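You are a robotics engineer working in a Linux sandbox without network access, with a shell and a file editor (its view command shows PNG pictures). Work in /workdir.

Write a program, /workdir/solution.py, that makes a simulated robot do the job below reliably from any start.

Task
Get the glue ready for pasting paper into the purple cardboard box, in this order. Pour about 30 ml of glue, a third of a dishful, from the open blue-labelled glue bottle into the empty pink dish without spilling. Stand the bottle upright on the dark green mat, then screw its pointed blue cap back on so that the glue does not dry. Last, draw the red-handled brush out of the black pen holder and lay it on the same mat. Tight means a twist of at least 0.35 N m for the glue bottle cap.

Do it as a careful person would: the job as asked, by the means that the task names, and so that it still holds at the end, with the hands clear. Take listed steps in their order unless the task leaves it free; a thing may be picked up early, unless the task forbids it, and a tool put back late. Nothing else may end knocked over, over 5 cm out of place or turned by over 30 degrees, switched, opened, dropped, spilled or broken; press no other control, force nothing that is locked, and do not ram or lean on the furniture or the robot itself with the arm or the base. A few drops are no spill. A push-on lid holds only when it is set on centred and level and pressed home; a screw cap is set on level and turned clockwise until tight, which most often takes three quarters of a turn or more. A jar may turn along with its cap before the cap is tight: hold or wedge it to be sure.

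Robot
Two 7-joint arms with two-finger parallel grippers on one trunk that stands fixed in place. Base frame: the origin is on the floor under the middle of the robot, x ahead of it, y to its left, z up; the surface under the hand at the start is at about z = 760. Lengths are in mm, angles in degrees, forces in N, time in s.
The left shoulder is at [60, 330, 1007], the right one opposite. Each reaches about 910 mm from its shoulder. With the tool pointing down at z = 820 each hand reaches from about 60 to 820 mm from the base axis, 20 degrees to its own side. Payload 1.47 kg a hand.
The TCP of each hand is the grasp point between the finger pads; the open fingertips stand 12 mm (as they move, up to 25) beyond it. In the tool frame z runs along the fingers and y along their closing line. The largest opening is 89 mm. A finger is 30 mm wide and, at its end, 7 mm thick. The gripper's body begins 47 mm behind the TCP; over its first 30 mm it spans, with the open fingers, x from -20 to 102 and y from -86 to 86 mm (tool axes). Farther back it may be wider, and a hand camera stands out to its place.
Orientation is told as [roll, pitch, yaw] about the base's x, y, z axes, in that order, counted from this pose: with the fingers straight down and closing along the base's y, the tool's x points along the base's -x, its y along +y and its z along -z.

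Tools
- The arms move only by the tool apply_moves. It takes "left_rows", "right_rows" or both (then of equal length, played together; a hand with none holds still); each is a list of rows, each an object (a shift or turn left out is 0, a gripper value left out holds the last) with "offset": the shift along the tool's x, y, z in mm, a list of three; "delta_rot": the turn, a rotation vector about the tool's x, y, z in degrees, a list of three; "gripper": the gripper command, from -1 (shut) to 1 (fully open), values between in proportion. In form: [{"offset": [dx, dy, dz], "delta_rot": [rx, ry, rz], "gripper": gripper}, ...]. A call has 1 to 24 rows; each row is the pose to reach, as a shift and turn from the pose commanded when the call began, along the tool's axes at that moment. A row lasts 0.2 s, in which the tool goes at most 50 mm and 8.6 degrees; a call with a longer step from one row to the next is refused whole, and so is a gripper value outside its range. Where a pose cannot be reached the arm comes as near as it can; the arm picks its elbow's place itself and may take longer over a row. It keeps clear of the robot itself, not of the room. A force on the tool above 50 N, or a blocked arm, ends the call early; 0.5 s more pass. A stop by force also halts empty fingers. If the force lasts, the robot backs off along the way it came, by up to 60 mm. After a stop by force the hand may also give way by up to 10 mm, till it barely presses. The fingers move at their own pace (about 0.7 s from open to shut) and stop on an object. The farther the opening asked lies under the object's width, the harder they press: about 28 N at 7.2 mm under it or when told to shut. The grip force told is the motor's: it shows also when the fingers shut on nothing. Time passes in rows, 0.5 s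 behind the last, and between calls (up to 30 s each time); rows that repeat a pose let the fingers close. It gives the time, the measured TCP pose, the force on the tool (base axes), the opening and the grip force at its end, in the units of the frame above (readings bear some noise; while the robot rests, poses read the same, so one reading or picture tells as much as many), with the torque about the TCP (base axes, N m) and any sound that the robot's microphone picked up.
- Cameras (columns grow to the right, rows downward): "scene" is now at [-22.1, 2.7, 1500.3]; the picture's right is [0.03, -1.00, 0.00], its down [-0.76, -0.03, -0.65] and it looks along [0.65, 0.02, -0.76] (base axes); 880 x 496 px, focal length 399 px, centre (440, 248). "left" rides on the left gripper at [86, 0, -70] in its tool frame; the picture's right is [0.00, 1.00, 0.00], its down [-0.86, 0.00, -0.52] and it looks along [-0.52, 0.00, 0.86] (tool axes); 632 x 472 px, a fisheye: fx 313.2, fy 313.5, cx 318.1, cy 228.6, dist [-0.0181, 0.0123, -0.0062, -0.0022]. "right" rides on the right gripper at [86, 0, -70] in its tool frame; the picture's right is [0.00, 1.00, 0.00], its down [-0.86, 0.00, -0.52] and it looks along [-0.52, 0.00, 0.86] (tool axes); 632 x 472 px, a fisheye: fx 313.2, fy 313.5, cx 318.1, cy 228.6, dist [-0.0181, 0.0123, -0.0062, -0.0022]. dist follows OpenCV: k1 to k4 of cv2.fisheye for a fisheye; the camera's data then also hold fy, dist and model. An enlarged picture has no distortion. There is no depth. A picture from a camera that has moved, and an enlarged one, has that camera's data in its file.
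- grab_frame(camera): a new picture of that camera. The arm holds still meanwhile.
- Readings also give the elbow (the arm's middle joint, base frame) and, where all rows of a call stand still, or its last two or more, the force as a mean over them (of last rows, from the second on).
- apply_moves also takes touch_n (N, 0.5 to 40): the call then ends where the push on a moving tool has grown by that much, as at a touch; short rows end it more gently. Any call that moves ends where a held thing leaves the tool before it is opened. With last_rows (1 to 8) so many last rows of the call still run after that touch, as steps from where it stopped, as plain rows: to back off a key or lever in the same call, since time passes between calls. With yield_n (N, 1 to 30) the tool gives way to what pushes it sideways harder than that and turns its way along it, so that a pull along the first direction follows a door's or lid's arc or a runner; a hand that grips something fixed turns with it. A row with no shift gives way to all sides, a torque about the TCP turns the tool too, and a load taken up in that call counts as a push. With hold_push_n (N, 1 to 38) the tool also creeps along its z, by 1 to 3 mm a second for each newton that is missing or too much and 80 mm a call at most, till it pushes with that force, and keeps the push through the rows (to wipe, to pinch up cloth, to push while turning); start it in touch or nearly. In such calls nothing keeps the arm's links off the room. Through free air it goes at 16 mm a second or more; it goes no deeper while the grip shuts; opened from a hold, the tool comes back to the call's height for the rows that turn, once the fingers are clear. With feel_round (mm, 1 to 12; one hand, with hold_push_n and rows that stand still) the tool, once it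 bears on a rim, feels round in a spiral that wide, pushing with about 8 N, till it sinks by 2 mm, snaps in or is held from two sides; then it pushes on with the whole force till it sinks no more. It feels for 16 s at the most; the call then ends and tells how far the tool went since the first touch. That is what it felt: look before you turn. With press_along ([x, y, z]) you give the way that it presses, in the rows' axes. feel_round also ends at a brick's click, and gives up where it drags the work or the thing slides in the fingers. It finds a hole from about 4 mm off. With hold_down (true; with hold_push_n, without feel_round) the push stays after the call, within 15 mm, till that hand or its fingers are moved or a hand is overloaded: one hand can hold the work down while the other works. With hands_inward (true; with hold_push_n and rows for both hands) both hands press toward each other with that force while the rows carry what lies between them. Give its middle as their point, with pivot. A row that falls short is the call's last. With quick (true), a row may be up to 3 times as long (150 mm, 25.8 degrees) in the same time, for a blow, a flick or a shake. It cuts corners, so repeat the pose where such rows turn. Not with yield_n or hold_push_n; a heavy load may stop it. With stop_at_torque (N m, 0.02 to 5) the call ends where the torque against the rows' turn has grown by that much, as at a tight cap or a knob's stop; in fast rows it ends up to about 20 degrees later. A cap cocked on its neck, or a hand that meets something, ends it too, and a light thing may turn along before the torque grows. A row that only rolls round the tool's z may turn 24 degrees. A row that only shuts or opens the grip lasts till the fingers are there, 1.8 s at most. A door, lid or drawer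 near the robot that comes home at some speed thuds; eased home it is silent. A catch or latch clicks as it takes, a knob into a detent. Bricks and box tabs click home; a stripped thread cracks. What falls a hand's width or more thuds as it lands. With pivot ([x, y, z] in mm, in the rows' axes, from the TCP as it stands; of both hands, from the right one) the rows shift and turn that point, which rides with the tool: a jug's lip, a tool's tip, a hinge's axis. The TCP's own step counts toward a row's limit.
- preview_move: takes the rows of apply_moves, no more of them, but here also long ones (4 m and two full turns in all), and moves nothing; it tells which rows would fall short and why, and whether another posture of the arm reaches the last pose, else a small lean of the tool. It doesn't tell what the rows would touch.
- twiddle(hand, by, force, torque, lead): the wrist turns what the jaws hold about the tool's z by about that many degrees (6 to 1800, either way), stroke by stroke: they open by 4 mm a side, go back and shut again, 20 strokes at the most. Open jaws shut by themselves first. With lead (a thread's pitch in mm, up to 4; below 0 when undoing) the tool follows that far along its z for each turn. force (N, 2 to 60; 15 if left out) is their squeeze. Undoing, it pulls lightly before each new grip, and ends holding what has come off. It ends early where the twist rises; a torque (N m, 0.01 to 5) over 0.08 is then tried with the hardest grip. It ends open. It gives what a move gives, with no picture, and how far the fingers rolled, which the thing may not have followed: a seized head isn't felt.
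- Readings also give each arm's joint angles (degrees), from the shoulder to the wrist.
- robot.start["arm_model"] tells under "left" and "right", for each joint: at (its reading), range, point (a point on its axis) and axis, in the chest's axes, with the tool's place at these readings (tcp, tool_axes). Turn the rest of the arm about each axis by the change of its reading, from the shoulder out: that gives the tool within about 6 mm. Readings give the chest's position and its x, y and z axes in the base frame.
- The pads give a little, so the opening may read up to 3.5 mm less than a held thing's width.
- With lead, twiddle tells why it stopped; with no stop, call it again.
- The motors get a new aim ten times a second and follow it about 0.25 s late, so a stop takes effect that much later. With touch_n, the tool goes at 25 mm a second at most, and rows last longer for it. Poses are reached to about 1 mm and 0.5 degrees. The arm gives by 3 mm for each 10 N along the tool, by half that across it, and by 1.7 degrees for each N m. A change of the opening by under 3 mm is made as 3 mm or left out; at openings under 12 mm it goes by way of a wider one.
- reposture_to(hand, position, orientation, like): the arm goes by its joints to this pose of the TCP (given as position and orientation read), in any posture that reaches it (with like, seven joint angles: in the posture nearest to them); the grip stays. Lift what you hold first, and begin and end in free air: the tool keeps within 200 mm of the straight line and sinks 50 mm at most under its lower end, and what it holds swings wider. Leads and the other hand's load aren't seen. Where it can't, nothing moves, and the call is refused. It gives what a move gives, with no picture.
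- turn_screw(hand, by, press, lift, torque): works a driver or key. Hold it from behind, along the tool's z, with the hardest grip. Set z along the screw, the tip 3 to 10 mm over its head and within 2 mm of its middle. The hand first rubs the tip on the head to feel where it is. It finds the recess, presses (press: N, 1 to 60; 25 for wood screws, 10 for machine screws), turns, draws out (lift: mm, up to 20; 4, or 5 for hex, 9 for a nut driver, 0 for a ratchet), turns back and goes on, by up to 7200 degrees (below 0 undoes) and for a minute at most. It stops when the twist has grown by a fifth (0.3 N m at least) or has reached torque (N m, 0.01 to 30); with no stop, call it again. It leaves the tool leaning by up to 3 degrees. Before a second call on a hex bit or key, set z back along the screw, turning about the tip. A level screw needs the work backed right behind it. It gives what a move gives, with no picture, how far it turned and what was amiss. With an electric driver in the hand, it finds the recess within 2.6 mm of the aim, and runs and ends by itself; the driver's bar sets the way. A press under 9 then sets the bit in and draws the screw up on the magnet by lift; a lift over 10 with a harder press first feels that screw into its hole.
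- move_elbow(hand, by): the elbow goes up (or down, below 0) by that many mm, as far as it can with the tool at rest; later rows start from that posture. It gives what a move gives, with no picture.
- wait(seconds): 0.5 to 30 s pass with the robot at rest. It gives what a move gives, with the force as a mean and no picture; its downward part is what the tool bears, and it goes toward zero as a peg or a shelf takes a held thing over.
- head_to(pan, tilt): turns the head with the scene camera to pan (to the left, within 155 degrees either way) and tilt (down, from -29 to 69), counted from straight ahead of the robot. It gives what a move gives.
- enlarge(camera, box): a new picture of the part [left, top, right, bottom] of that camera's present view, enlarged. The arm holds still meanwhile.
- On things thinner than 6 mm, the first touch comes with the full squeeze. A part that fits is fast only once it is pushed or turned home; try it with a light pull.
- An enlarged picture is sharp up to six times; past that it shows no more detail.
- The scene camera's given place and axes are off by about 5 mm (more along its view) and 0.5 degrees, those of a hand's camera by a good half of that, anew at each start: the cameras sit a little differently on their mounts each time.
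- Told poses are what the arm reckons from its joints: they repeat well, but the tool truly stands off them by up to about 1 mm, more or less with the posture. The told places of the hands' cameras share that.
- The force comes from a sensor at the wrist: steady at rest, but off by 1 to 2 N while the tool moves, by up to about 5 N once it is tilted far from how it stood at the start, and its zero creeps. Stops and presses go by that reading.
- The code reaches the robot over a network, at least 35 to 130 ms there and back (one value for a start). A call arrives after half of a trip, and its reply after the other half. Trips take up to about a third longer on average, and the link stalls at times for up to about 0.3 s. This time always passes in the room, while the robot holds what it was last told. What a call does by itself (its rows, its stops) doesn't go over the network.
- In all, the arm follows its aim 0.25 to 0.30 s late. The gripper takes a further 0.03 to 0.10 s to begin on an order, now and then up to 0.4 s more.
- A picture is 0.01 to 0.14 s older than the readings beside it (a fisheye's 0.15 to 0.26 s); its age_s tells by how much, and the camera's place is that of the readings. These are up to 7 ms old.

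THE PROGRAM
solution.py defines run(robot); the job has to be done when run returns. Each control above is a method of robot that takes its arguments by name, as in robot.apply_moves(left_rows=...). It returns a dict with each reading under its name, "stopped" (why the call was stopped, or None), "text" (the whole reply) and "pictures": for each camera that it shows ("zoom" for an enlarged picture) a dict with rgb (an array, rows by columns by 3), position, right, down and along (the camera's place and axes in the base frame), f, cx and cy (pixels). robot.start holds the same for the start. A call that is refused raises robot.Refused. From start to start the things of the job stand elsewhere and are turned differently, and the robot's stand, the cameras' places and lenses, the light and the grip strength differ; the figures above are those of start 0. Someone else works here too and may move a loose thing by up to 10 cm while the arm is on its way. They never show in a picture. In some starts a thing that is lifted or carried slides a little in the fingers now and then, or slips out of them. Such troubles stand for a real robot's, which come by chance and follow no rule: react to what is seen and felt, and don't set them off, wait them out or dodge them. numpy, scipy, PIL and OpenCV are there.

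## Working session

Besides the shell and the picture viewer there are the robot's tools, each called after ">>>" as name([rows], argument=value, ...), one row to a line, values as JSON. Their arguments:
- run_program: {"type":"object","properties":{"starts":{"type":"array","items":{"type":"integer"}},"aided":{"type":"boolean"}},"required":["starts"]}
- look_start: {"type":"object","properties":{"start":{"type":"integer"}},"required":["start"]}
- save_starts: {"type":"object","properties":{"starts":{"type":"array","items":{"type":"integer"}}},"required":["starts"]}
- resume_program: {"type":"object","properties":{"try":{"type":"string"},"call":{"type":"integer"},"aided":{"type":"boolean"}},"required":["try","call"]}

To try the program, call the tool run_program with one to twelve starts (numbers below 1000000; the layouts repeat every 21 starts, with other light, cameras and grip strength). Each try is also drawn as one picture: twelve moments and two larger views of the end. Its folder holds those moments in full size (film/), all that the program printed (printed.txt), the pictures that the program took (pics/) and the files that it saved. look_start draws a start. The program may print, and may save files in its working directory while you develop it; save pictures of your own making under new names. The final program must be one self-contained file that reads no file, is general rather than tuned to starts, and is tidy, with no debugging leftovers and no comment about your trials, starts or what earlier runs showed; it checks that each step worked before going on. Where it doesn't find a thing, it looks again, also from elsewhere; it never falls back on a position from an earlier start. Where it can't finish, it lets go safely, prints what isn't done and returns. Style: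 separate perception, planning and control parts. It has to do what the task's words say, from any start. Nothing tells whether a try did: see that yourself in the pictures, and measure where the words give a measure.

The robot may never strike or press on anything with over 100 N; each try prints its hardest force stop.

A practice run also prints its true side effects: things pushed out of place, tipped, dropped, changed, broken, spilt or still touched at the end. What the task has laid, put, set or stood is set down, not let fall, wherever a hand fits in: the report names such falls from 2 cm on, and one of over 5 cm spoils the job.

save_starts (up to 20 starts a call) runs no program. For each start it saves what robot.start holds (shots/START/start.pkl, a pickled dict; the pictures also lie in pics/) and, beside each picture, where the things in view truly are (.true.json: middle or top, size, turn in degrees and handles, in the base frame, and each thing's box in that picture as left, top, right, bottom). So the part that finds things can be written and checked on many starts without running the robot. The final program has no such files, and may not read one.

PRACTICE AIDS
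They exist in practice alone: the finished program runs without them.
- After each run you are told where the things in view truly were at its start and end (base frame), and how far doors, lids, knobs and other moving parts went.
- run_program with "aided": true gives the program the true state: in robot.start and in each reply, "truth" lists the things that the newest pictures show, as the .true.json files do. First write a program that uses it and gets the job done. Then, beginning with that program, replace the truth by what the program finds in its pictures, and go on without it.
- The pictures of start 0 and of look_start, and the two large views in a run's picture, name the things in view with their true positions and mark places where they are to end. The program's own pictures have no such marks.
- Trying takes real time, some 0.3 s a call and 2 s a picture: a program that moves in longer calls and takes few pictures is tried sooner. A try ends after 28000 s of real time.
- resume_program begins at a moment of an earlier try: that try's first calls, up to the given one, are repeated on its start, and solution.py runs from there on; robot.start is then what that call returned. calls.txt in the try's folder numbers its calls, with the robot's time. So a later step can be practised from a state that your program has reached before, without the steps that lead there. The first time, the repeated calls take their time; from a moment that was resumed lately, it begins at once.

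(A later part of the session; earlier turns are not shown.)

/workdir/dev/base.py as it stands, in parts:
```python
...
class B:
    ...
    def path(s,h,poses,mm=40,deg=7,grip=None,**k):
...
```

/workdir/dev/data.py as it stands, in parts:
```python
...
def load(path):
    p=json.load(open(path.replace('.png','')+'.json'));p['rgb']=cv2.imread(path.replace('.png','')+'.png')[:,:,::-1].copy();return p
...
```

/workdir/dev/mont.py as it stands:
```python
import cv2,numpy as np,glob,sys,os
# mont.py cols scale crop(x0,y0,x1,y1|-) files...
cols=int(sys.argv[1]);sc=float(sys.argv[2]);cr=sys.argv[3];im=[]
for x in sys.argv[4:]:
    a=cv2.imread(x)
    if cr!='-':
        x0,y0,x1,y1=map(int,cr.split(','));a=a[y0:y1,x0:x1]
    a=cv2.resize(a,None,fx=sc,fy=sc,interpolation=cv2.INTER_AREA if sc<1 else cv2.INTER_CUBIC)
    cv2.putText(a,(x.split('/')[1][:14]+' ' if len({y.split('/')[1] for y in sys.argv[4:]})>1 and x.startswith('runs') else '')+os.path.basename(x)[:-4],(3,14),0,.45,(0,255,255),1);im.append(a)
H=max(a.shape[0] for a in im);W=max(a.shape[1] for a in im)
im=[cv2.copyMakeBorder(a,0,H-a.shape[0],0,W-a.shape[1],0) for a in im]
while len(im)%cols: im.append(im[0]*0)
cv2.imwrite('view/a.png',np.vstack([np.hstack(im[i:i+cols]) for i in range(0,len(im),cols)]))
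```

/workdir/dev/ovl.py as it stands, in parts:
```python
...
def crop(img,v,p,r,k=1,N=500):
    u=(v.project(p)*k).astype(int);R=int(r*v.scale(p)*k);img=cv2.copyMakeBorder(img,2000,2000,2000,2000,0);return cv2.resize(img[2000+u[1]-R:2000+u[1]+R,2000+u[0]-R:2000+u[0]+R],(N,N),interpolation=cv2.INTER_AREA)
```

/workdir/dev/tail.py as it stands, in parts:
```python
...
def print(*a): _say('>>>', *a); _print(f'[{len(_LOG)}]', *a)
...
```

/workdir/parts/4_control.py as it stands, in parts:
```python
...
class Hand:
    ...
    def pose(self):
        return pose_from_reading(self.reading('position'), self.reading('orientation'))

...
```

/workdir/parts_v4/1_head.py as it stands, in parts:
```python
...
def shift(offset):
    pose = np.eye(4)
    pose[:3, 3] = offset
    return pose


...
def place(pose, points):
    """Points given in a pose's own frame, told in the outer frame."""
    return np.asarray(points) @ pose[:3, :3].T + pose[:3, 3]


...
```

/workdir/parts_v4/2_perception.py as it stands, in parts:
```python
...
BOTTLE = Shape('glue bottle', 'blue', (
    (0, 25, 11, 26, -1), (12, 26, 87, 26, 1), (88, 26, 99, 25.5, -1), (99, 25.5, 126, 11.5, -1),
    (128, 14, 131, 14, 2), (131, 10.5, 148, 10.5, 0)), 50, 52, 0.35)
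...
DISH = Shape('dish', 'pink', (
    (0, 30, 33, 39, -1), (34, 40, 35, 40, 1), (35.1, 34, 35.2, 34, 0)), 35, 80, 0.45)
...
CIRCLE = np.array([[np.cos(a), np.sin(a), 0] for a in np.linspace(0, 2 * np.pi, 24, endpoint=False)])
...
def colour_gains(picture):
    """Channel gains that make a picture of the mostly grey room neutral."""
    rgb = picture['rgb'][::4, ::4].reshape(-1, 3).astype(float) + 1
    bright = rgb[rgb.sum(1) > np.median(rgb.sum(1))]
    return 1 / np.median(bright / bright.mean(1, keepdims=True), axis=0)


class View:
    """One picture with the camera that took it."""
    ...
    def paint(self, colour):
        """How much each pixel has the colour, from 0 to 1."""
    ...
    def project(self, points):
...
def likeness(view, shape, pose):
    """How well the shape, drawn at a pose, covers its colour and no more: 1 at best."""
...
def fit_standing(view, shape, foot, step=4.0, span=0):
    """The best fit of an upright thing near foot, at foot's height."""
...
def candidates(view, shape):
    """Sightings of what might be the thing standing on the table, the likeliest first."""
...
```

>>> run_program(starts=[200,201,202,203,204,205,206,207,208,209,210,211], aided=false)

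```text
start 200: the program ran to its end; ended at 337 s after 235 calls; force stops 0; side effects: none; picture: runs/027_start200/film.png
truly, at the start (base frame, mm): glue bottle middle [530.0, 45.0, 834.0], turned 129.0 degrees; mixing dish middle [360.0, -47.0, 777.0], turned -168.0 degrees; craft mat middle [779.0, 136.0, 764.0], turned -90.0 degrees; glue brush middle [816.0, -257.0, 851.0], turned 0.0 degrees; alcohol bottle cap middle [510.0, -340.0, 863.0], turned -100.0 degrees; alcohol bottle middle [510.0, -340.0, 814.0], turned -100.0 degrees; glue bottle cap middle [380.0, -180.0, 781.0], turned -90.0 degrees; white paint cap middle [632.0, -229.0, 824.0], turned 130.0 degrees; lime paint cap middle [604.0, -227.0, 806.0], turned 140.0 degrees; bow middle [489.0, -162.0, 765.0], turned -95.0 degrees; pen middle [559.0, -264.0, 763.0], turned 164.0 degrees; paint bottle middle [604.0, -227.0, 784.0], turned 140.0 degrees; paint bottle middle [632.0, -229.0, 793.0], turned 130.0 degrees; stirring stick middle [490.0, 210.0, 761.0], turned -93.0 degrees; burnisher middle [555.0, 203.0, 764.0], turned -86.0 degrees; cardboard offcut middle [649.0, -159.0, 761.0], turned -90.0 degrees
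truly, at the end (base frame, mm): glue bottle middle [669.0, 88.0, 839.0], turned 173.0 degrees; mixing dish middle [360.0, -47.0, 777.0], turned -168.0 degrees; craft mat middle [779.0, 136.0, 764.0], turned -90.0 degrees; glue brush middle [735.0, 26.0, 771.0], turned -53.0 degrees; alcohol bottle cap middle [510.0, -340.0, 863.0], turned -100.0 degrees; cardboard scrap middle [270.0, -500.0, 762.0], turned -65.0 degrees; alcohol bottle middle [510.0, -340.0, 814.0], turned -100.0 degrees; lid panel middle [544.0, 500.0, 762.0], turned -90.0 degrees
truly, parts that move: glue gun trigger turns from 0 (shut) to 24 (open) degrees: -0 at the start, -0 to -0 on the way, -0 at the end
All steps are done.

start 201: the program ran to its end; ended at 360 s after 239 calls; force stops 0; side effects: none; picture: runs/027_start201/film.png
truly, at the start (base frame, mm): glue bottle middle [526.0, 16.0, 834.0], turned -123.0 degrees; mixing dish middle [369.0, 24.0, 777.0], turned 144.0 degrees; craft mat middle [829.0, 86.0, 764.0], turned -90.0 degrees; glue brush middle [866.0, -307.0, 851.0], turned 0.0 degrees; glue bottle cap middle [430.0, -230.0, 781.0], turned -90.0 degrees; alcohol bottle cap middle [560.0, -390.0, 863.0], turned -100.0 degrees; stirring stick middle [540.0, 160.0, 761.0], turned -93.0 degrees; bow middle [539.0, -212.0, 765.0], turned -95.0 degrees; burnisher middle [605.0, 153.0, 764.0], turned -86.0 degrees; alcohol bottle middle [560.0, -390.0, 814.0], turned -100.0 degrees
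truly, at the end (base frame, mm): glue bottle middle [719.0, 33.0, 839.0], turned -136.0 degrees; mixing dish middle [369.0, 24.0, 777.0], turned 144.0 degrees; craft mat middle [829.0, 86.0, 764.0], turned -90.0 degrees; glue brush middle [795.0, -27.0, 773.0], turned 35.0 degrees; cardboard scrap middle [320.0, -550.0, 762.0], turned -65.0 degrees; alcohol bottle cap middle [560.0, -390.0, 863.0], turned -100.0 degrees; alcohol bottle middle [560.0, -390.0, 814.0], turned -100.0 degrees
truly, parts that move: glue gun trigger turns from 0 (shut) to 24 (open) degrees: -0 at the start, -0 to -0 on the way, -0 at the end; hot glue stick slides from 0 (shut) to 49 (open) mm: 0 at the start, 0 to 0 on the way, 0 at the end
All steps are done.

start 202: the program ran to its end; ended at 346 s after 236 calls; force stops 0; side effects: none; picture: runs/027_start202/film.png
truly, at the start (base frame, mm): glue bottle middle [587.0, 4.0, 834.0], turned 155.0 degrees; mixing dish middle [327.0, -116.0, 777.0], turned -169.0 degrees; craft mat middle [829.0, 136.0, 764.0], turned -90.0 degrees; glue brush middle [866.0, -257.0, 851.0], turned 0.0 degrees; alcohol bottle cap middle [560.0, -340.0, 863.0], turned -100.0 degrees; glue bottle cap middle [430.0, -180.0, 781.0], turned -90.0 degrees; alcohol bottle middle [560.0, -340.0, 814.0], turned -100.0 degrees; bow middle [539.0, -162.0, 765.0], turned -95.0 degrees; lime paint cap middle [654.0, -227.0, 806.0], turned 140.0 degrees; pen middle [609.0, -264.0, 763.0], turned 164.0 degrees; white paint cap middle [682.0, -229.0, 824.0], turned 130.0 degrees; stirring stick middle [540.0, 210.0, 761.0], turned -93.0 degrees; paint bottle middle [654.0, -227.0, 784.0], turned 140.0 degrees; cardboard scrap middle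 [320.0, -500.0, 762.0], turned -65.0 degrees; paint bottle middle [682.0, -229.0, 793.0], turned 130.0 degrees; burnisher middle [605.0, 203.0, 764.0], turned -86.0 degrees
truly, at the end (base frame, mm): glue bottle middle [716.0, 87.0, 839.0], turned -178.0 degrees; mixing dish middle [327.0, -116.0, 777.0], turned -169.0 degrees; craft mat middle [829.0, 136.0, 764.0], turned -90.0 degrees; glue brush middle [792.0, 19.0, 773.0], turned 35.0 degrees; cardboard scrap middle [320.0, -500.0, 762.0], turned -65.0 degrees; alcohol bottle cap middle [560.0, -340.0, 863.0], turned -100.0 degrees; alcohol bottle middle [560.0, -340.0, 814.0], turned -100.0 degrees
truly, parts that move: glue gun trigger turns from 0 (shut) to 24 (open) degrees: -0 at the start, -0 to -0 on the way, -0 at the end; hot glue stick slides from 0 (shut) to 49 (open) mm: 0 at the start, 0 to 0 on the way, 0 at the end
All steps are done.

start 203: the program ran to its end; ended at 391 s after 248 calls; force stops 0; side effects: none; picture: runs/027_start203/film.png
truly, at the start (base frame, mm): glue bottle middle [287.0, -83.0, 834.0], turned 6.0 degrees; mixing dish middle [321.0, 267.0, 777.0], turned 13.0 degrees; craft mat middle [779.0, 137.0, 764.0], turned -90.0 degrees; glue brush middle [816.0, -256.0, 851.0], turned 0.0 degrees; glue bottle cap middle [380.0, -180.0, 781.0], turned -90.0 degrees; alcohol bottle cap middle [510.0, -340.0, 863.0], turned -100.0 degrees; bow middle [489.0, -162.0, 765.0], turned -95.0 degrees; alcohol bottle middle [510.0, -340.0, 814.0], turned -100.0 degrees; lime paint cap middle [604.0, -227.0, 806.0], turned 140.0 degrees; white paint cap middle [632.0, -229.0, 824.0], turned 130.0 degrees; stirring stick middle [490.0, 210.0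, 761.0], turned -93.0 degrees; pen middle [559.0, -264.0, 763.0], turned 164.0 degrees; paint bottle middle [604.0, -227.0, 784.0], turned 140.0 degrees; burnisher middle [555.0, 203.0, 764.0], turned -86.0 degrees; paint bottle middle [632.0, -229.0, 793.0], turned 130.0 degrees
truly, at the end (base frame, mm): glue bottle middle [666.0, 87.0, 839.0], turned 96.0 degrees; mixing dish middle [321.0, 267.0, 777.0], turned 13.0 degrees; craft mat middle [779.0, 137.0, 764.0], turned -90.0 degrees; glue brush middle [729.0, 25.0, 771.0], turned -52.0 degrees; alcohol bottle cap middle [510.0, -340.0, 863.0], turned -100.0 degrees; cardboard scrap middle [270.0, -500.0, 762.0], turned -65.0 degrees; alcohol bottle middle [510.0, -340.0, 814.0], turned -100.0 degrees; lid panel middle [544.0, 500.0, 762.0], turned -90.0 degrees
truly, parts that move: glue gun trigger turns from 0 (shut) to 24 (open) degrees: -0 at the start, -0 to -0 on the way, -0 at the end
All steps are done.

start 204: the program ran to its end; ended at 511 s after 303 calls; force stops 0; side effects: none; picture: runs/027_start204/film.png
truly, at the start (base frame, mm): glue bottle middle [398.0, -35.0, 834.0], turned 103.0 degrees; mixing dish middle [358.0, 275.0, 777.0], turned 55.0 degrees; craft mat middle [779.0, 136.0, 764.0], turned -90.0 degrees; glue brush middle [816.0, -257.0, 851.0], turned 0.0 degrees; alcohol bottle cap middle [510.0, -340.0, 863.0], turned -100.0 degrees; glue bottle cap middle [380.0, -180.0, 781.0], turned -90.0 degrees; bow middle [489.0, -162.0, 765.0], turned -95.0 degrees; alcohol bottle middle [510.0, -340.0, 814.0], turned -100.0 degrees; lime paint cap middle [604.0, -227.0, 806.0], turned 140.0 degrees; white paint cap middle [632.0, -229.0,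 824.0], turned 130.0 degrees; pen middle [559.0, -264.0, 763.0], turned 164.0 degrees; paint bottle middle [604.0, -227.0, 784.0], turned 140.0 degrees; paint bottle middle [632.0, -229.0, 793.0], turned 130.0 degrees; stirring stick middle [490.0, 210.0, 761.0], turned -93.0 degrees; cardboard offcut middle [649.0, -159.0, 761.0], turned -90.0 degrees; rolled paper middle [672.0, -160.0, 781.0], its own corners [[756.0, -118.0, 793.0], [755.0, -173.0, 790.0], [595.0, -213.0, 787.0], [601.0, -174.0, 801.0]], 26% lying open
truly, at the end (base frame, mm): glue bottle middle [665.0, 81.0, 839.0], turned 178.0 degrees; mixing dish middle [358.0, 275.0, 777.0], turned 55.0 degrees; craft mat middle [779.0, 136.0, 764.0], turned -90.0 degrees; glue brush middle [816.0, -257.0, 851.0], turned 0.0 degrees; alcohol bottle cap middle [510.0, -340.0, 863.0], turned -100.0 degrees; cardboard scrap middle [270.0, -500.0, 762.0], turned -65.0 degrees; alcohol bottle middle [510.0, -340.0, 814.0], turned -100.0 degrees; lid panel middle [544.0, 500.0, 762.0], turned -90.0 degrees
Trouble: the glue bottle is no longer as it was seen
Trouble: the glue bottle is no longer as it was seen
Trouble: the glue bottle is no longer as it was seen
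Trouble: the glue bottle is no longer as it was seen
Trouble: the glue bottle is no longer as it was seen
Trouble: the glue bottle is no longer as it was seen
Trouble: the dish is no longer as it was seen
Trouble: the glue bottle is no longer as it was seen
Trouble: the glue bottle is no longer as it was seen
Trouble: the glue bottle is no longer as it was seen
Trouble: the glue bottle is no longer as it was seen
Trouble: the glue bottle is no longer as it was seen
Trouble: the glue bottle is no longer as it was seen
Trouble: the glue bottle is no longer as it was seen
Not done: pour the glue; stand the bottle on the mat; screw the cap on; lay the brush on the mat

start 205: the program ran to its end; ended at 350 s after 236 calls; force stops 0; side effects: none; picture: runs/027_start205/film.png
truly, at the start (base frame, mm): glue bottle middle [410.0, 9.0, 834.0], turned 8.0 degrees; mixing dish middle [370.0, 146.0, 777.0], turned -109.0 degrees; craft mat middle [829.0, 187.0, 764.0], turned -90.0 degrees; glue brush middle [866.0, -206.0, 851.0], turned 0.0 degrees; alcohol bottle cap middle [560.0, -290.0, 863.0], turned -100.0 degrees; glue bottle cap middle [430.0, -130.0, 781.0], turned -90.0 degrees; alcohol bottle middle [560.0, -290.0, 814.0], turned -100.0 degrees; bow middle [539.0, -112.0, 765.0], turned -95.0 degrees; stirring stick middle [540.0, 260.0, 761.0], turned -93.0 degrees
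truly, at the end (base frame, mm): glue bottle middle [714.0, 134.0, 839.0], turned 7.0 degrees; mixing dish middle [370.0, 146.0, 777.0], turned -109.0 degrees; craft mat middle [829.0, 187.0, 764.0], turned -90.0 degrees; glue brush middle [793.0, 70.0, 773.0], turned 36.0 degrees; cardboard scrap middle [320.0, -450.0, 762.0], turned -65.0 degrees; alcohol bottle cap middle [560.0, -290.0, 863.0], turned -100.0 degrees; alcohol bottle middle [560.0, -290.0, 814.0], turned -100.0 degrees
truly, parts that move: glue gun trigger turns from 0 (shut) to 24 (open) degrees: -0 at the start, -0 to -0 on the way, -0 at the end; hot glue stick slides from 0 (shut) to 49 (open) mm: 0 at the start, 0 to 0 on the way, 0 at the end
All steps are done.

start 206: the program ran to its end; ended at 361 s after 239 calls; force stops 0; side effects: none; picture: runs/027_start206/film.png
truly, at the start (base frame, mm): glue bottle middle [311.0, -28.0, 834.0], turned 86.0 degrees; mixing dish middle [422.0, 147.0, 777.0], turned 43.0 degrees; craft mat middle [779.0, 186.0, 764.0], turned -90.0 degrees; glue brush middle [816.0, -207.0, 851.0], turned 0.0 degrees; alcohol bottle cap middle [510.0, -290.0, 863.0], turned -100.0 degrees; glue bottle cap middle [380.0, -130.0, 781.0], turned -90.0 degrees; alcohol bottle middle [510.0, -290.0, 814.0], turned -100.0 degrees; stirring stick middle [490.0, 260.0, 761.0], turned -93.0 degrees; bow middle [489.0, -112.0, 765.0], turned -95.0 degrees; burnisher middle [555.0, 253.0, 764.0], turned -86.0 degrees; lime paint cap middle [604.0, -177.0, 806.0], turned 140.0 degrees; white paint cap middle [632.0, -179.0, 824.0], turned 130.0 degrees; pen middle [559.0, -214.0, 763.0], turned 164.0 degrees; foam strip middle [614.0,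 237.0, 761.0], turned 84.0 degrees; paint bottle middle [604.0, -177.0, 784.0], turned 140.0 degrees
truly, at the end (base frame, mm): glue bottle middle [667.0, 130.0, 839.0], turned -170.0 degrees; mixing dish middle [422.0, 147.0, 777.0], turned 43.0 degrees; craft mat middle [779.0, 186.0, 764.0], turned -90.0 degrees; glue brush middle [728.0, 79.0, 771.0], turned -54.0 degrees; cardboard scrap middle [270.0, -450.0, 762.0], turned -65.0 degrees; alcohol bottle cap middle [510.0, -290.0, 863.0], turned -100.0 degrees; alcohol bottle middle [510.0, -290.0, 814.0], turned -100.0 degrees; lid panel middle [544.0, 550.0, 762.0], turned -90.0 degrees; glue gun cord middle [539.0, -612.0, 765.0]
truly, parts that move: glue gun trigger turns from 0 (shut) to 24 (open) degrees: -0 at the start, -0 to -0 on the way, -0 at the end
All steps are done.

start 207: the program ran to its end; ended at 406 s after 286 calls; force stops 0; side effects: none; picture: runs/027_start207/film.png
truly, at the start (base frame, mm): glue bottle middle [311.0, -204.0, 834.0], turned -67.0 degrees; mixing dish middle [411.0, 193.0, 777.0], turned -67.0 degrees; craft mat middle [779.0, 86.0, 764.0], turned -90.0 degrees; glue brush middle [816.0, -307.0, 851.0], turned 0.0 degrees; glue bottle cap middle [380.0, -230.0, 781.0], turned -90.0 degrees; alcohol bottle cap middle [510.0, -390.0, 863.0], turned -100.0 degrees; bow middle [489.0, -212.0, 765.0], turned -95.0 degrees; alcohol bottle middle [510.0, -390.0, 814.0], turned -100.0 degrees; lime paint cap middle [604.0, -277.0, 806.0], turned 140.0 degrees; white paint cap middle [632.0, -279.0, 824.0], turned 130.0 degrees; stirring stick middle [490.0, 160.0, 761.0], turned -93.0 degrees; pen middle [559.0, -314.0, 763.0],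 turned 164.0 degrees; paint bottle middle [604.0, -277.0, 784.0], turned 140.0 degrees
truly, at the end (base frame, mm): glue bottle middle [665.0, 28.0, 839.0], turned -17.0 degrees; mixing dish middle [411.0, 193.0, 777.0], turned -67.0 degrees; craft mat middle [779.0, 86.0, 764.0], turned -90.0 degrees; glue brush middle [734.0, -22.0, 771.0], turned -53.0 degrees; alcohol bottle cap middle [510.0, -390.0, 863.0], turned -100.0 degrees; cardboard scrap middle [270.0, -550.0, 762.0], turned -65.0 degrees; alcohol bottle middle [510.0, -390.0, 814.0], turned -100.0 degrees; lid panel middle [544.0, 450.0, 762.0], turned -90.0 degrees
truly, parts that move: glue gun trigger turns from 0 (shut) to 24 (open) degrees: -0 at the start, -0 to -0 on the way, -0 at the end; hot glue stick slides from 0 (shut) to 49 (open) mm: 0 at the start, 0 to 0 on the way, 0 at the end
Trouble: the glue bottle has slipped
All steps are done.

start 208: the program ran to its end; ended at 370 s after 254 calls; force stops 0; side effects: none; picture: runs/027_start208/film.png
truly, at the start (base frame, mm): glue bottle middle [411.0, -95.0, 834.0], turned -113.0 degrees; mixing dish middle [283.0, 154.0, 777.0], turned -179.0 degrees; craft mat middle [779.0, 136.0, 764.0], turned -90.0 degrees; glue brush middle [816.0, -257.0, 851.0], turned 0.0 degrees; alcohol bottle cap middle [510.0, -340.0, 863.0], turned -100.0 degrees; glue bottle cap middle [380.0, -180.0, 781.0], turned -90.0 degrees; alcohol bottle middle [510.0, -340.0, 814.0], turned -100.0 degrees; bow middle [489.0, -162.0, 765.0], turned -95.0 degrees; lime paint cap middle [604.0, -227.0, 806.0], turned 140.0 degrees; white paint cap middle [632.0, -229.0, 824.0], turned 130.0 degrees; stirring stick middle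 [490.0, 210.0, 761.0], turned -93.0 degrees; pen middle [559.0, -264.0, 763.0], turned 164.0 degrees; paint bottle middle [604.0, -227.0, 784.0], turned 140.0 degrees; burnisher middle [555.0, 203.0, 764.0], turned -86.0 degrees; paint bottle middle [632.0, -229.0, 793.0], turned 130.0 degrees; foam strip middle [614.0, 187.0, 761.0], turned 84.0 degrees
truly, at the end (base frame, mm): glue bottle middle [668.0, 83.0, 839.0], turned -52.0 degrees; mixing dish middle [283.0, 154.0, 777.0], turned -179.0 degrees; craft mat middle [779.0, 136.0, 764.0], turned -90.0 degrees; glue brush middle [730.0, 15.0, 771.0], turned -54.0 degrees; alcohol bottle cap middle [510.0, -340.0, 863.0], turned -100.0 degrees; cardboard scrap middle [270.0, -500.0, 762.0], turned -65.0 degrees; alcohol bottle middle [510.0, -340.0, 814.0], turned -100.0 degrees; lid panel middle [544.0, 500.0, 762.0], turned -90.0 degrees
truly, parts that move: glue gun trigger turns from 0 (shut) to 24 (open) degrees: -0 at the start, -0 to -0 on the way, -0 at the end
All steps are done.

start 209: the program ran to its end; ended at 331 s after 223 calls; force stops 0; side effects: none; picture: runs/027_start209/film.png
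truly, at the start (base frame, mm): glue bottle middle [433.0, 61.0, 834.0], turned 174.0 degrees; mixing dish middle [329.0, 22.0, 777.0], turned -59.0 degrees; craft mat middle [779.0, 136.0, 764.0], turned -90.0 degrees; glue brush middle [816.0, -257.0, 851.0], turned 0.0 degrees; stirring stick middle [490.0, 210.0, 761.0], turned -93.0 degrees; glue bottle cap middle [380.0, -180.0, 781.0], turned -90.0 degrees; burnisher middle [555.0, 203.0, 764.0], turned -86.0 degrees; alcohol bottle cap middle [510.0, -340.0, 863.0], turned -100.0 degrees; bow middle [489.0, -162.0, 765.0], turned -95.0 degrees; foam strip middle [614.0, 187.0, 761.0], turned 84.0 degrees; lime paint cap middle [604.0, -227.0, 806.0], turned 140.0 degrees; alcohol bottle middle [510.0, -340.0, 814.0], turned -100.0 degrees; white paint cap middle [632.0, -229.0, 824.0], turned 130.0 degrees; pen middle [559.0, -264.0, 763.0], turned 164.0 degrees; paint bottle middle [604.0, -227.0, 784.0], turned 140.0 degrees; paint bottle middle [632.0, -229.0, 793.0], turned 130.0 degrees
truly, at the end (base frame, mm): glue bottle middle [663.0, 88.0, 839.0], turned 158.0 degrees; mixing dish middle [329.0, 22.0, 777.0], turned -59.0 degrees; craft mat middle [779.0, 136.0, 764.0], turned -90.0 degrees; glue brush middle [735.0, 30.0, 771.0], turned -53.0 degrees; alcohol bottle cap middle [510.0, -340.0, 863.0], turned -100.0 degrees; cardboard scrap middle [270.0, -500.0, 762.0], turned -65.0 degrees; alcohol bottle middle [510.0, -340.0, 814.0], turned -100.0 degrees; lid panel middle [544.0, 500.0, 762.0], turned -90.0 degrees
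truly, parts that move: glue gun trigger turns from 0 (shut) to 24 (open) degrees: -0 at the start, -0 to -0 on the way, -0 at the end; hot glue stick slides from 0 (shut) to 49 (open) mm: 0 at the start, 0 to 0 on the way, 0 at the end
All steps are done.

start 210: the program ran to its end; ended at 328 s after 227 calls; force stops 0; side effects: none; picture: runs/027_start210/film.png
truly, at the start (base frame, mm): glue bottle middle [530.0, 39.0, 834.0], turned -81.0 degrees; mixing dish middle [304.0, 167.0, 777.0], turned -107.0 degrees; craft mat middle [779.0, 186.0, 764.0], turned -90.0 degrees; glue brush middle [816.0, -207.0, 851.0], turned 0.0 degrees; alcohol bottle cap middle [510.0, -290.0, 863.0], turned -100.0 degrees; glue bottle cap middle [380.0, -130.0, 781.0], turned -90.0 degrees; bow middle [489.0, -112.0, 765.0], turned -95.0 degrees; alcohol bottle middle [510.0, -290.0, 814.0], turned -100.0 degrees; lime paint cap middle [604.0, -177.0, 806.0], turned 140.0 degrees; stirring stick middle [490.0, 260.0, 761.0], turned -93.0 degrees; white paint cap middle [632.0, -179.0, 824.0], turned 130.0 degrees; pen middle [559.0, -214.0, 763.0], turned 164.0 degrees; paint bottle middle [604.0, -177.0, 784.0], turned 140.0 degrees; burnisher middle [555.0, 253.0, 764.0], turned -86.0 degrees; paint bottle middle [632.0, -179.0, 793.0], turned 130.0 degrees; foam strip middle [614.0, 237.0, 761.0], turned 84.0 degrees
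truly, at the end (base frame, mm): glue bottle middle [655.0, 140.0, 839.0], turned -31.0 degrees; mixing dish middle [304.0, 167.0, 777.0], turned -107.0 degrees; craft mat middle [779.0, 186.0, 764.0], turned -90.0 degrees; glue brush middle [742.0, 70.0, 771.0], turned -54.0 degrees; cardboard scrap middle [270.0, -450.0, 762.0], turned -65.0 degrees; alcohol bottle cap middle [510.0, -290.0, 863.0], turned -100.0 degrees; alcohol bottle middle [510.0, -290.0, 814.0], turned -100.0 degrees; lid panel middle [544.0, 550.0, 762.0], turned -90.0 degrees; glue gun cord middle [539.0, -612.0, 765.0]
truly, parts that move: glue gun trigger turns from 0 (shut) to 24 (open) degrees: -0 at the start, -0 to -0 on the way, -0 at the end
All steps are done.

start 211: the program ran to its end; ended at 330 s after 228 calls; force stops 0; side effects: none; picture: runs/027_start211/film.png
truly, at the start (base frame, mm): glue bottle middle [421.0, 162.0, 834.0], turned -20.0 degrees; mixing dish middle [369.0, 6.0, 777.0], turned -10.0 degrees; craft mat middle [779.0, 186.0, 764.0], turned -90.0 degrees; glue brush middle [816.0, -207.0, 851.0], turned 0.0 degrees; alcohol bottle cap middle [510.0, -290.0, 863.0], turned -100.0 degrees; alcohol bottle middle [510.0, -290.0, 814.0], turned -100.0 degrees; glue bottle cap middle [380.0, -130.0, 781.0], turned -90.0 degrees; bow middle [489.0, -112.0, 765.0], turned -95.0 degrees; lime paint cap middle [604.0, -177.0, 806.0], turned 140.0 degrees; white paint cap middle [632.0, -179.0, 824.0], turned 130.0 degrees; pen middle [559.0, -214.0, 763.0], turned 164.0 degrees; paint bottle middle [604.0, -177.0, 784.0], turned 140.0 degrees; paint bottle middle [632.0, -179.0, 793.0], turned 130.0 degrees; stirring stick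 middle [490.0, 260.0, 761.0], turned -93.0 degrees; burnisher middle [555.0, 253.0, 764.0], turned -86.0 degrees; cardboard offcut middle [649.0, -109.0, 761.0], turned -90.0 degrees
truly, at the end (base frame, mm): glue bottle middle [668.0, 141.0, 839.0], turned -54.0 degrees; mixing dish middle [369.0, 6.0, 777.0], turned -10.0 degrees; craft mat middle [779.0, 186.0, 764.0], turned -90.0 degrees; glue brush middle [734.0, 83.0, 771.0], turned -54.0 degrees; cardboard scrap middle [270.0, -450.0, 762.0], turned -65.0 degrees; alcohol bottle cap middle [510.0, -290.0, 863.0], turned -100.0 degrees; alcohol bottle middle [510.0, -290.0, 814.0], turned -100.0 degrees; lid panel middle [544.0, 550.0, 762.0], turned -90.0 degrees; glue gun cord middle [539.0, -612.0, 765.0]
truly, parts that move: glue gun trigger turns from 0 (shut) to 24 (open) degrees: -0 at the start, -0 to -0 on the way, -0 at the end
All steps are done.
```

```bash
cd /workdir; ls runs/027_start204/pics | grep png | head -70 | tr '\n' ' '; head -60 runs/027_start204/calls.txt | tr '\n' ';'
```

```text
000_left.png 000_right.png 000_scene.png 006_scene.png 007_zoom.png 008_zoom.png 009_zoom.png 014_left.png 015_zoom.png 019_left.png 020_zoom.png 028_scene.png 029_zoom.png 030_zoom.png 031_zoom.png 036_left.png 037_zoom.png 041_left.png 042_zoom.png 050_scene.png 051_zoom.png 052_zoom.png 053_zoom.png 058_left.png 059_zoom.png 063_left.png 064_zoom.png 072_scene.png 073_zoom.png 074_zoom.png 075_zoom.png 080_left.png 081_zoom.png 085_left.png 086_zoom.png 094_scene.png 095_zoom.png 096_zoom.png 097_zoom.png 102_left.png 103_zoom.png 106_left.png 108_zoom.png 116_scene.png 117_zoom.png 118_zoom.png 119_zoom.png 124_left.png 125_zoom.png 128_left.png 129_zoom.png 138_scene.png 139_zoom.png 140_zoom.png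 141_zoom.png 146_left.png 147_zoom.png 150_left.png 151_zoom.png 157_left.png 161_left.png 163_left.png 168_left.png 170_left.png 173_left.png 177_left.png 180_left.png 189_scene.png 190_zoom.png 191_zoom.png 1 1.7 s reposture_to;2 3.2 s reposture_to;3 4.3 s head_to;4 5.4 s wait;5 5.5 s grab_frame;6 6.2 s enlarge;7 6.6 s enlarge;8 6.9 s enlarge;9 18.2 s apply_moves;10 20.8 s reposture_to;11 21.8 s wait;12 21.9 s grab_frame;13 22.2 s enlarge;14 23.9 s apply_moves;15 24.9 s wait;16 25.0 s grab_frame;17 25.4 s enlarge;18 26.3 s apply_moves;19 27.1 s apply_moves;20 30.1 s apply_moves;21 32.6 s reposture_to;22 33.7 s head_to;23 34.7 s wait;24 34.8 s grab_frame;25 35.7 s enlarge;26 36.0 s enlarge;27 36.4 s enlarge;28 46.8 s apply_moves;29 49.4 s reposture_to;30 50.4 s wait;31 50.5 s grab_frame;32 50.8 s enlarge;33 52.5 s apply_moves;34 53.5 s wait;35 53.6 s grab_frame;36 54.0 s enlarge;37 54.9 s apply_moves;38 55.7 s apply_moves;39 58.8 s apply_moves;40 61.1 s reposture_to;41 62.2 s head_to;42 63.2 s wait;43 63.3 s grab_frame;44 64.0 s enlarge;45 64.3 s enlarge;46 64.6 s enlarge;47 74.6 s apply_moves;48 77.2 s reposture_to;49 78.2 s wait;50 78.3 s grab_frame;51 78.6 s enlarge;52 80.3 s apply_moves;53 81.4 s wait;54 81.5 s grab_frame;55 81.9 s enlarge;56 82.8 s apply_moves;57 83.6 s apply_moves;58 86.6 s apply_moves;59 89.0 s reposture_to;60 90.0 s head_to;
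```

View /workdir/runs/027_start204/film.png

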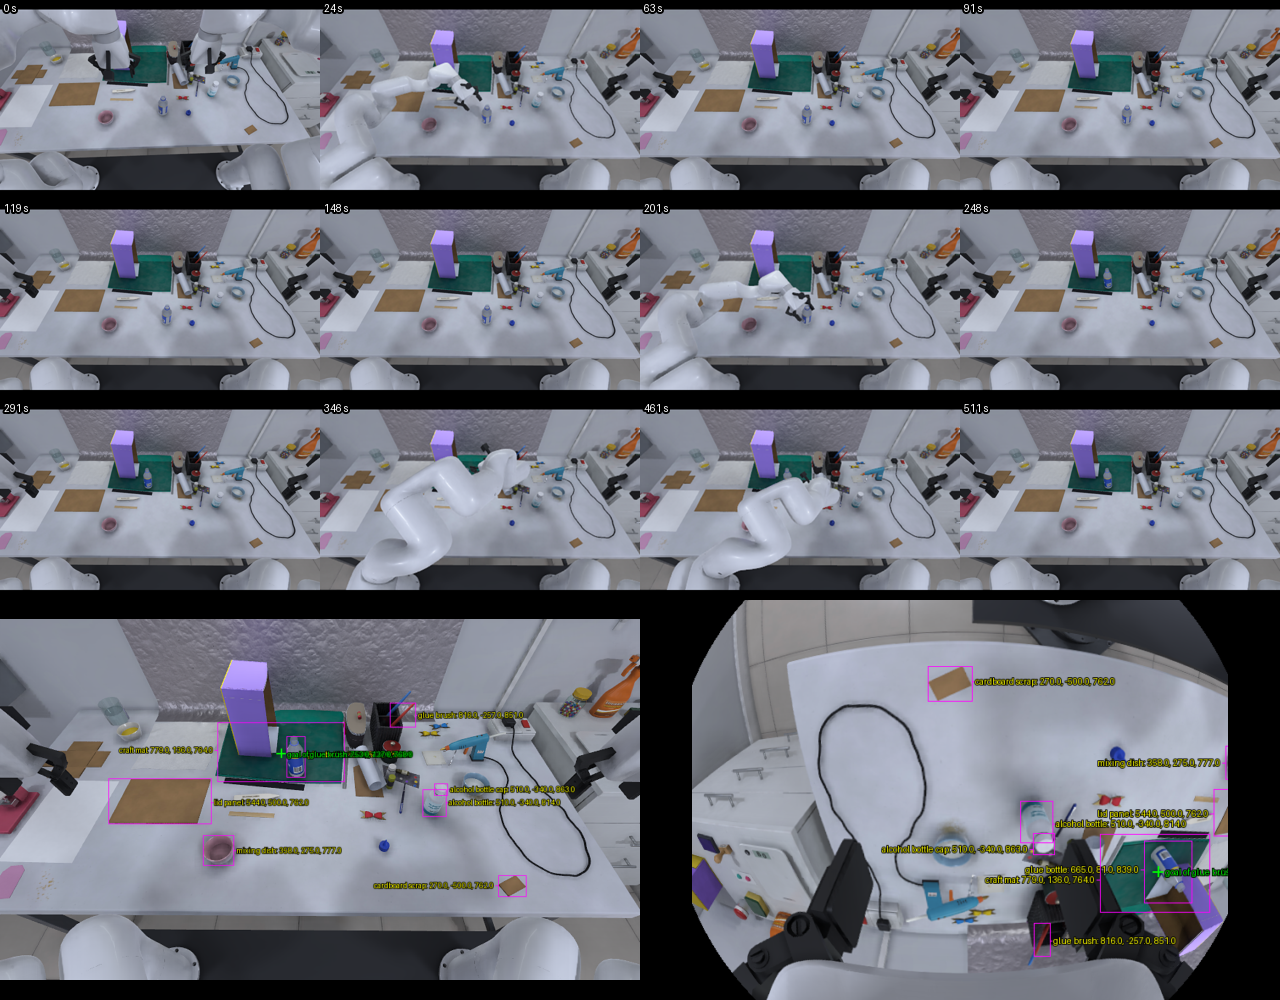

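```bash
cd /workdir; python3 dev/mont.py 4 0.7 - runs/027_start204/pics/{000_left,014_left,015_zoom,019_left,020_zoom,150_left,168_left,170_left}.png; cat > dev/t42.py <<'E'
import sys;sys.path.insert(0,'dev');import data
exec(''.join(open(f).read() for f in sorted(__import__('glob').glob('parts/[123]*.py'))))
d='runs/027_start204/pics/'
g=colour_gains(data.load(d+'000_left.png'));print(g)
for n in ('014_left','019_left','150_left'):
    v=View(data.load(d+n+'.png'),g)
    print(n,colour_gains(data.load(d+n+'.png')),[(p[:2,3].round(),round(s,2)) for p,s in candidates(v,BOTTLE)][:5], fit_standing(v,BOTTLE,np.array([398,-35,760.]))[1])
for n in ('015_zoom','020_zoom','151_zoom'):
    v=View(data.load(d+n+'.png'),g)
    s=fit_standing(v,BOTTLE,np.array([398,-35,760.]));print(n,s.pose[:3,3],s.score)
for n in ('168_left','170_left'):
    v=View(data.load(d+n+'.png'),g)
    print(n,colour_gains(data.load(d+n+'.png')),[(p[:2,3].round(),round(s,2)) for p,s in candidates(v,DISH)][:5], fit_standing(v,DISH,np.array([358,275,760.]))[1])
E
python3 dev/t42.py
```

```text
[1.03232323 1.02057613 0.95027624]
014_left [1.03311258 1.02083333 0.9496124 ] [(array([398., -34.]), np.float64(0.59)), (array([ 382., -177.]), np.float64(0.12)), (array([357., -75.]), np.float64(0.07)), (array([ 518., -209.]), np.float64(0.03))] 0.5847825977252796
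019_left [1.03448276 1.02096436 0.94899818] [(array([386., -42.]), np.float64(0.43)), (array([ 381., -183.]), np.float64(0.09)), (array([ 251., -205.]), np.float64(0.04)), (array([ 516., -257.]), np.float64(0.03))] 0.4321126714348793
150_left [1.03442029 1.02096436 0.94901961] [(array([388., -42.]), np.float64(0.45)), (array([ 382., -183.]), np.float64(0.09)), (array([ 258., -194.]), np.float64(0.05)), (array([ 516., -255.]), np.float64(0.02))] 0.38835441786795855
015_zoom [398.5 -33.  760. ] 0.6487947166897357
020_zoom [387.   -41.75 760.  ] 0.46155938133597374
151_zoom [396.5 -35.  760. ] 0.3948630793020129
168_left [1.03252033 1.02222222 0.94927536] [(array([362., 270.]), np.float64(0.42))] 0.4170120507478714
170_left [1.03252033 1.02222222 0.94918699] [(array([362., 270.]), np.float64(0.42))] 0.41909345984458923
```

View /workdir/view/a.png

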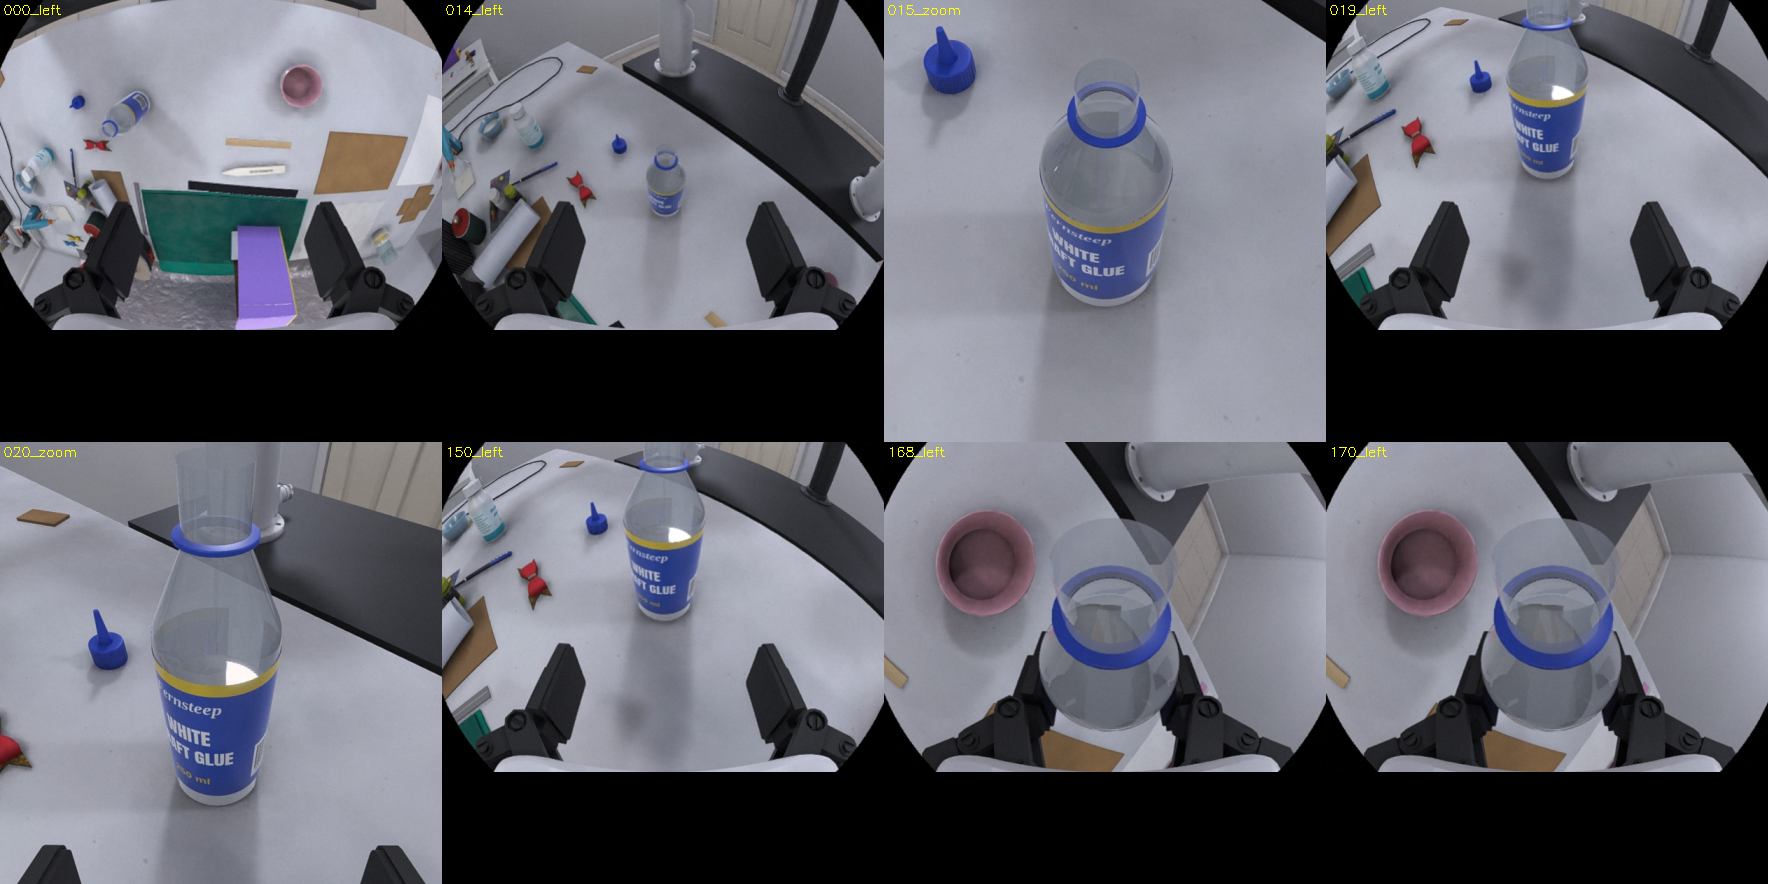

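```bash
cd /workdir; cat > dev/over.py <<'E'
import sys;sys.path.insert(0,'dev');import data
exec(''.join(open(f).read() for f in sorted(__import__('glob').glob('parts/[123]*.py'))))
def over(v,shape,poses,scale=1.5,crop=None):
    a=np.clip(v.rgb,0,255).astype(np.uint8);b=np.dstack([np.uint8(v.paint(shape.colour)*255)]*3)
    out=[]
    for im in (a,b):
        im=cv2.resize(im,None,fx=scale,fy=scale)
        for pose,col in zip(poses,((0,255,0),(255,0,0))):
            for c in shape.cones:
                for h,r in (c[:2],c[2:4]):
                    cv2.polylines(im,[np.int32((v.project(place(pose,h*Z+r*CIRCLE))+.5)*scale*16)],True,col,1,shift=4)
        out.append(im)
    im=np.hstack(out) if crop is None else np.hstack([o[int(crop[1]*scale):int(crop[3]*scale),int(crop[0]*scale):int(crop[2]*scale)] for o in out])
    return im[:,:,::-1]
E
cat > dev/t43.py <<'E'
import sys;sys.path.insert(0,'dev');from over import *
d='runs/027_start204/pics/'
g=colour_gains(data.load(d+'000_left.png'))
v=View(data.load(d+'020_zoom.png'),g);t=shift([398,-35,760.]);s=fit_standing(v,BOTTLE,t[:3,3]);print(likeness(v,BOTTLE,t),s.score)
A=over(v,BOTTLE,[t,s.pose],1.4,(180,0,460,560))
v=View(data.load(d+'170_left.png'),g);t=shift([358,275,760.]);s=fit_standing(v,DISH,t[:3,3]);print(likeness(v,DISH,t),s.score,s.pose[:3,3])
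B=over(v,DISH,[t,s.pose],2.8,(50,40,240,320))
cv2.imwrite('view/a.png',np.hstack([A[:780],B[:780]]))
import json
for n in ('019_left','020_zoom','170_left'): print({k:v for k,v in json.load(open(d+n+'.json')).items()})
print(json.load(open('runs/027_start203/pics/000_left.json')))
E
python3 dev/t43.py
```

```text
0.3671414153650403 0.46155938133597374
0.11225855350494385 0.41909345984458923 [361.5 269.5 760. ]
{'position': [485.9, 55.7, 941.0], 'right': [-0.7076, 0.7066, -0.0015], 'down': [0.5868, 0.5864, -0.5584], 'along': [-0.3937, -0.396, -0.8296], 'f': 313.2, 'cx': 318.1, 'cy': 228.6, 'fy': 313.5, 'dist': [-0.0181, 0.0123, -0.0062, -0.0022], 'model': 'fisheye', 'age_s': 0.242}
{'position': [486.0, 55.7, 941.0], 'right': [-0.7076, 0.7066, -0.0015], 'down': [0.5868, 0.5864, -0.5585], 'along': [-0.3937, -0.3961, -0.8295], 'f': 467.8, 'cx': 311.9, 'cy': 478.6, 'age_s': 0.234}
{'position': [382.8, 260.3, 969.4], 'right': [-0.5563, 0.5458, 0.6266], 'down': [0.7589, 0.6409, 0.1154], 'along': [-0.3386, 0.5398, -0.7707], 'f': 313.2, 'cx': 318.1, 'cy': 228.6, 'fy': 313.5, 'dist': [-0.0181, 0.0123, -0.0062, -0.0022], 'model': 'fisheye', 'age_s': 0.251}
{'position': [286.3, 121.3, 1210.1], 'right': [-0.0031, 1.0, 0.0019], 'down': [0.8565, 0.0017, 0.5162], 'along': [0.5162, 0.0032, -0.8565], 'f': 313.2, 'cx': 318.1, 'cy': 228.6, 'fy': 313.5, 'dist': [-0.0181, 0.0123, -0.0062, -0.0022], 'model': 'fisheye', 'age_s': 0.22}
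```

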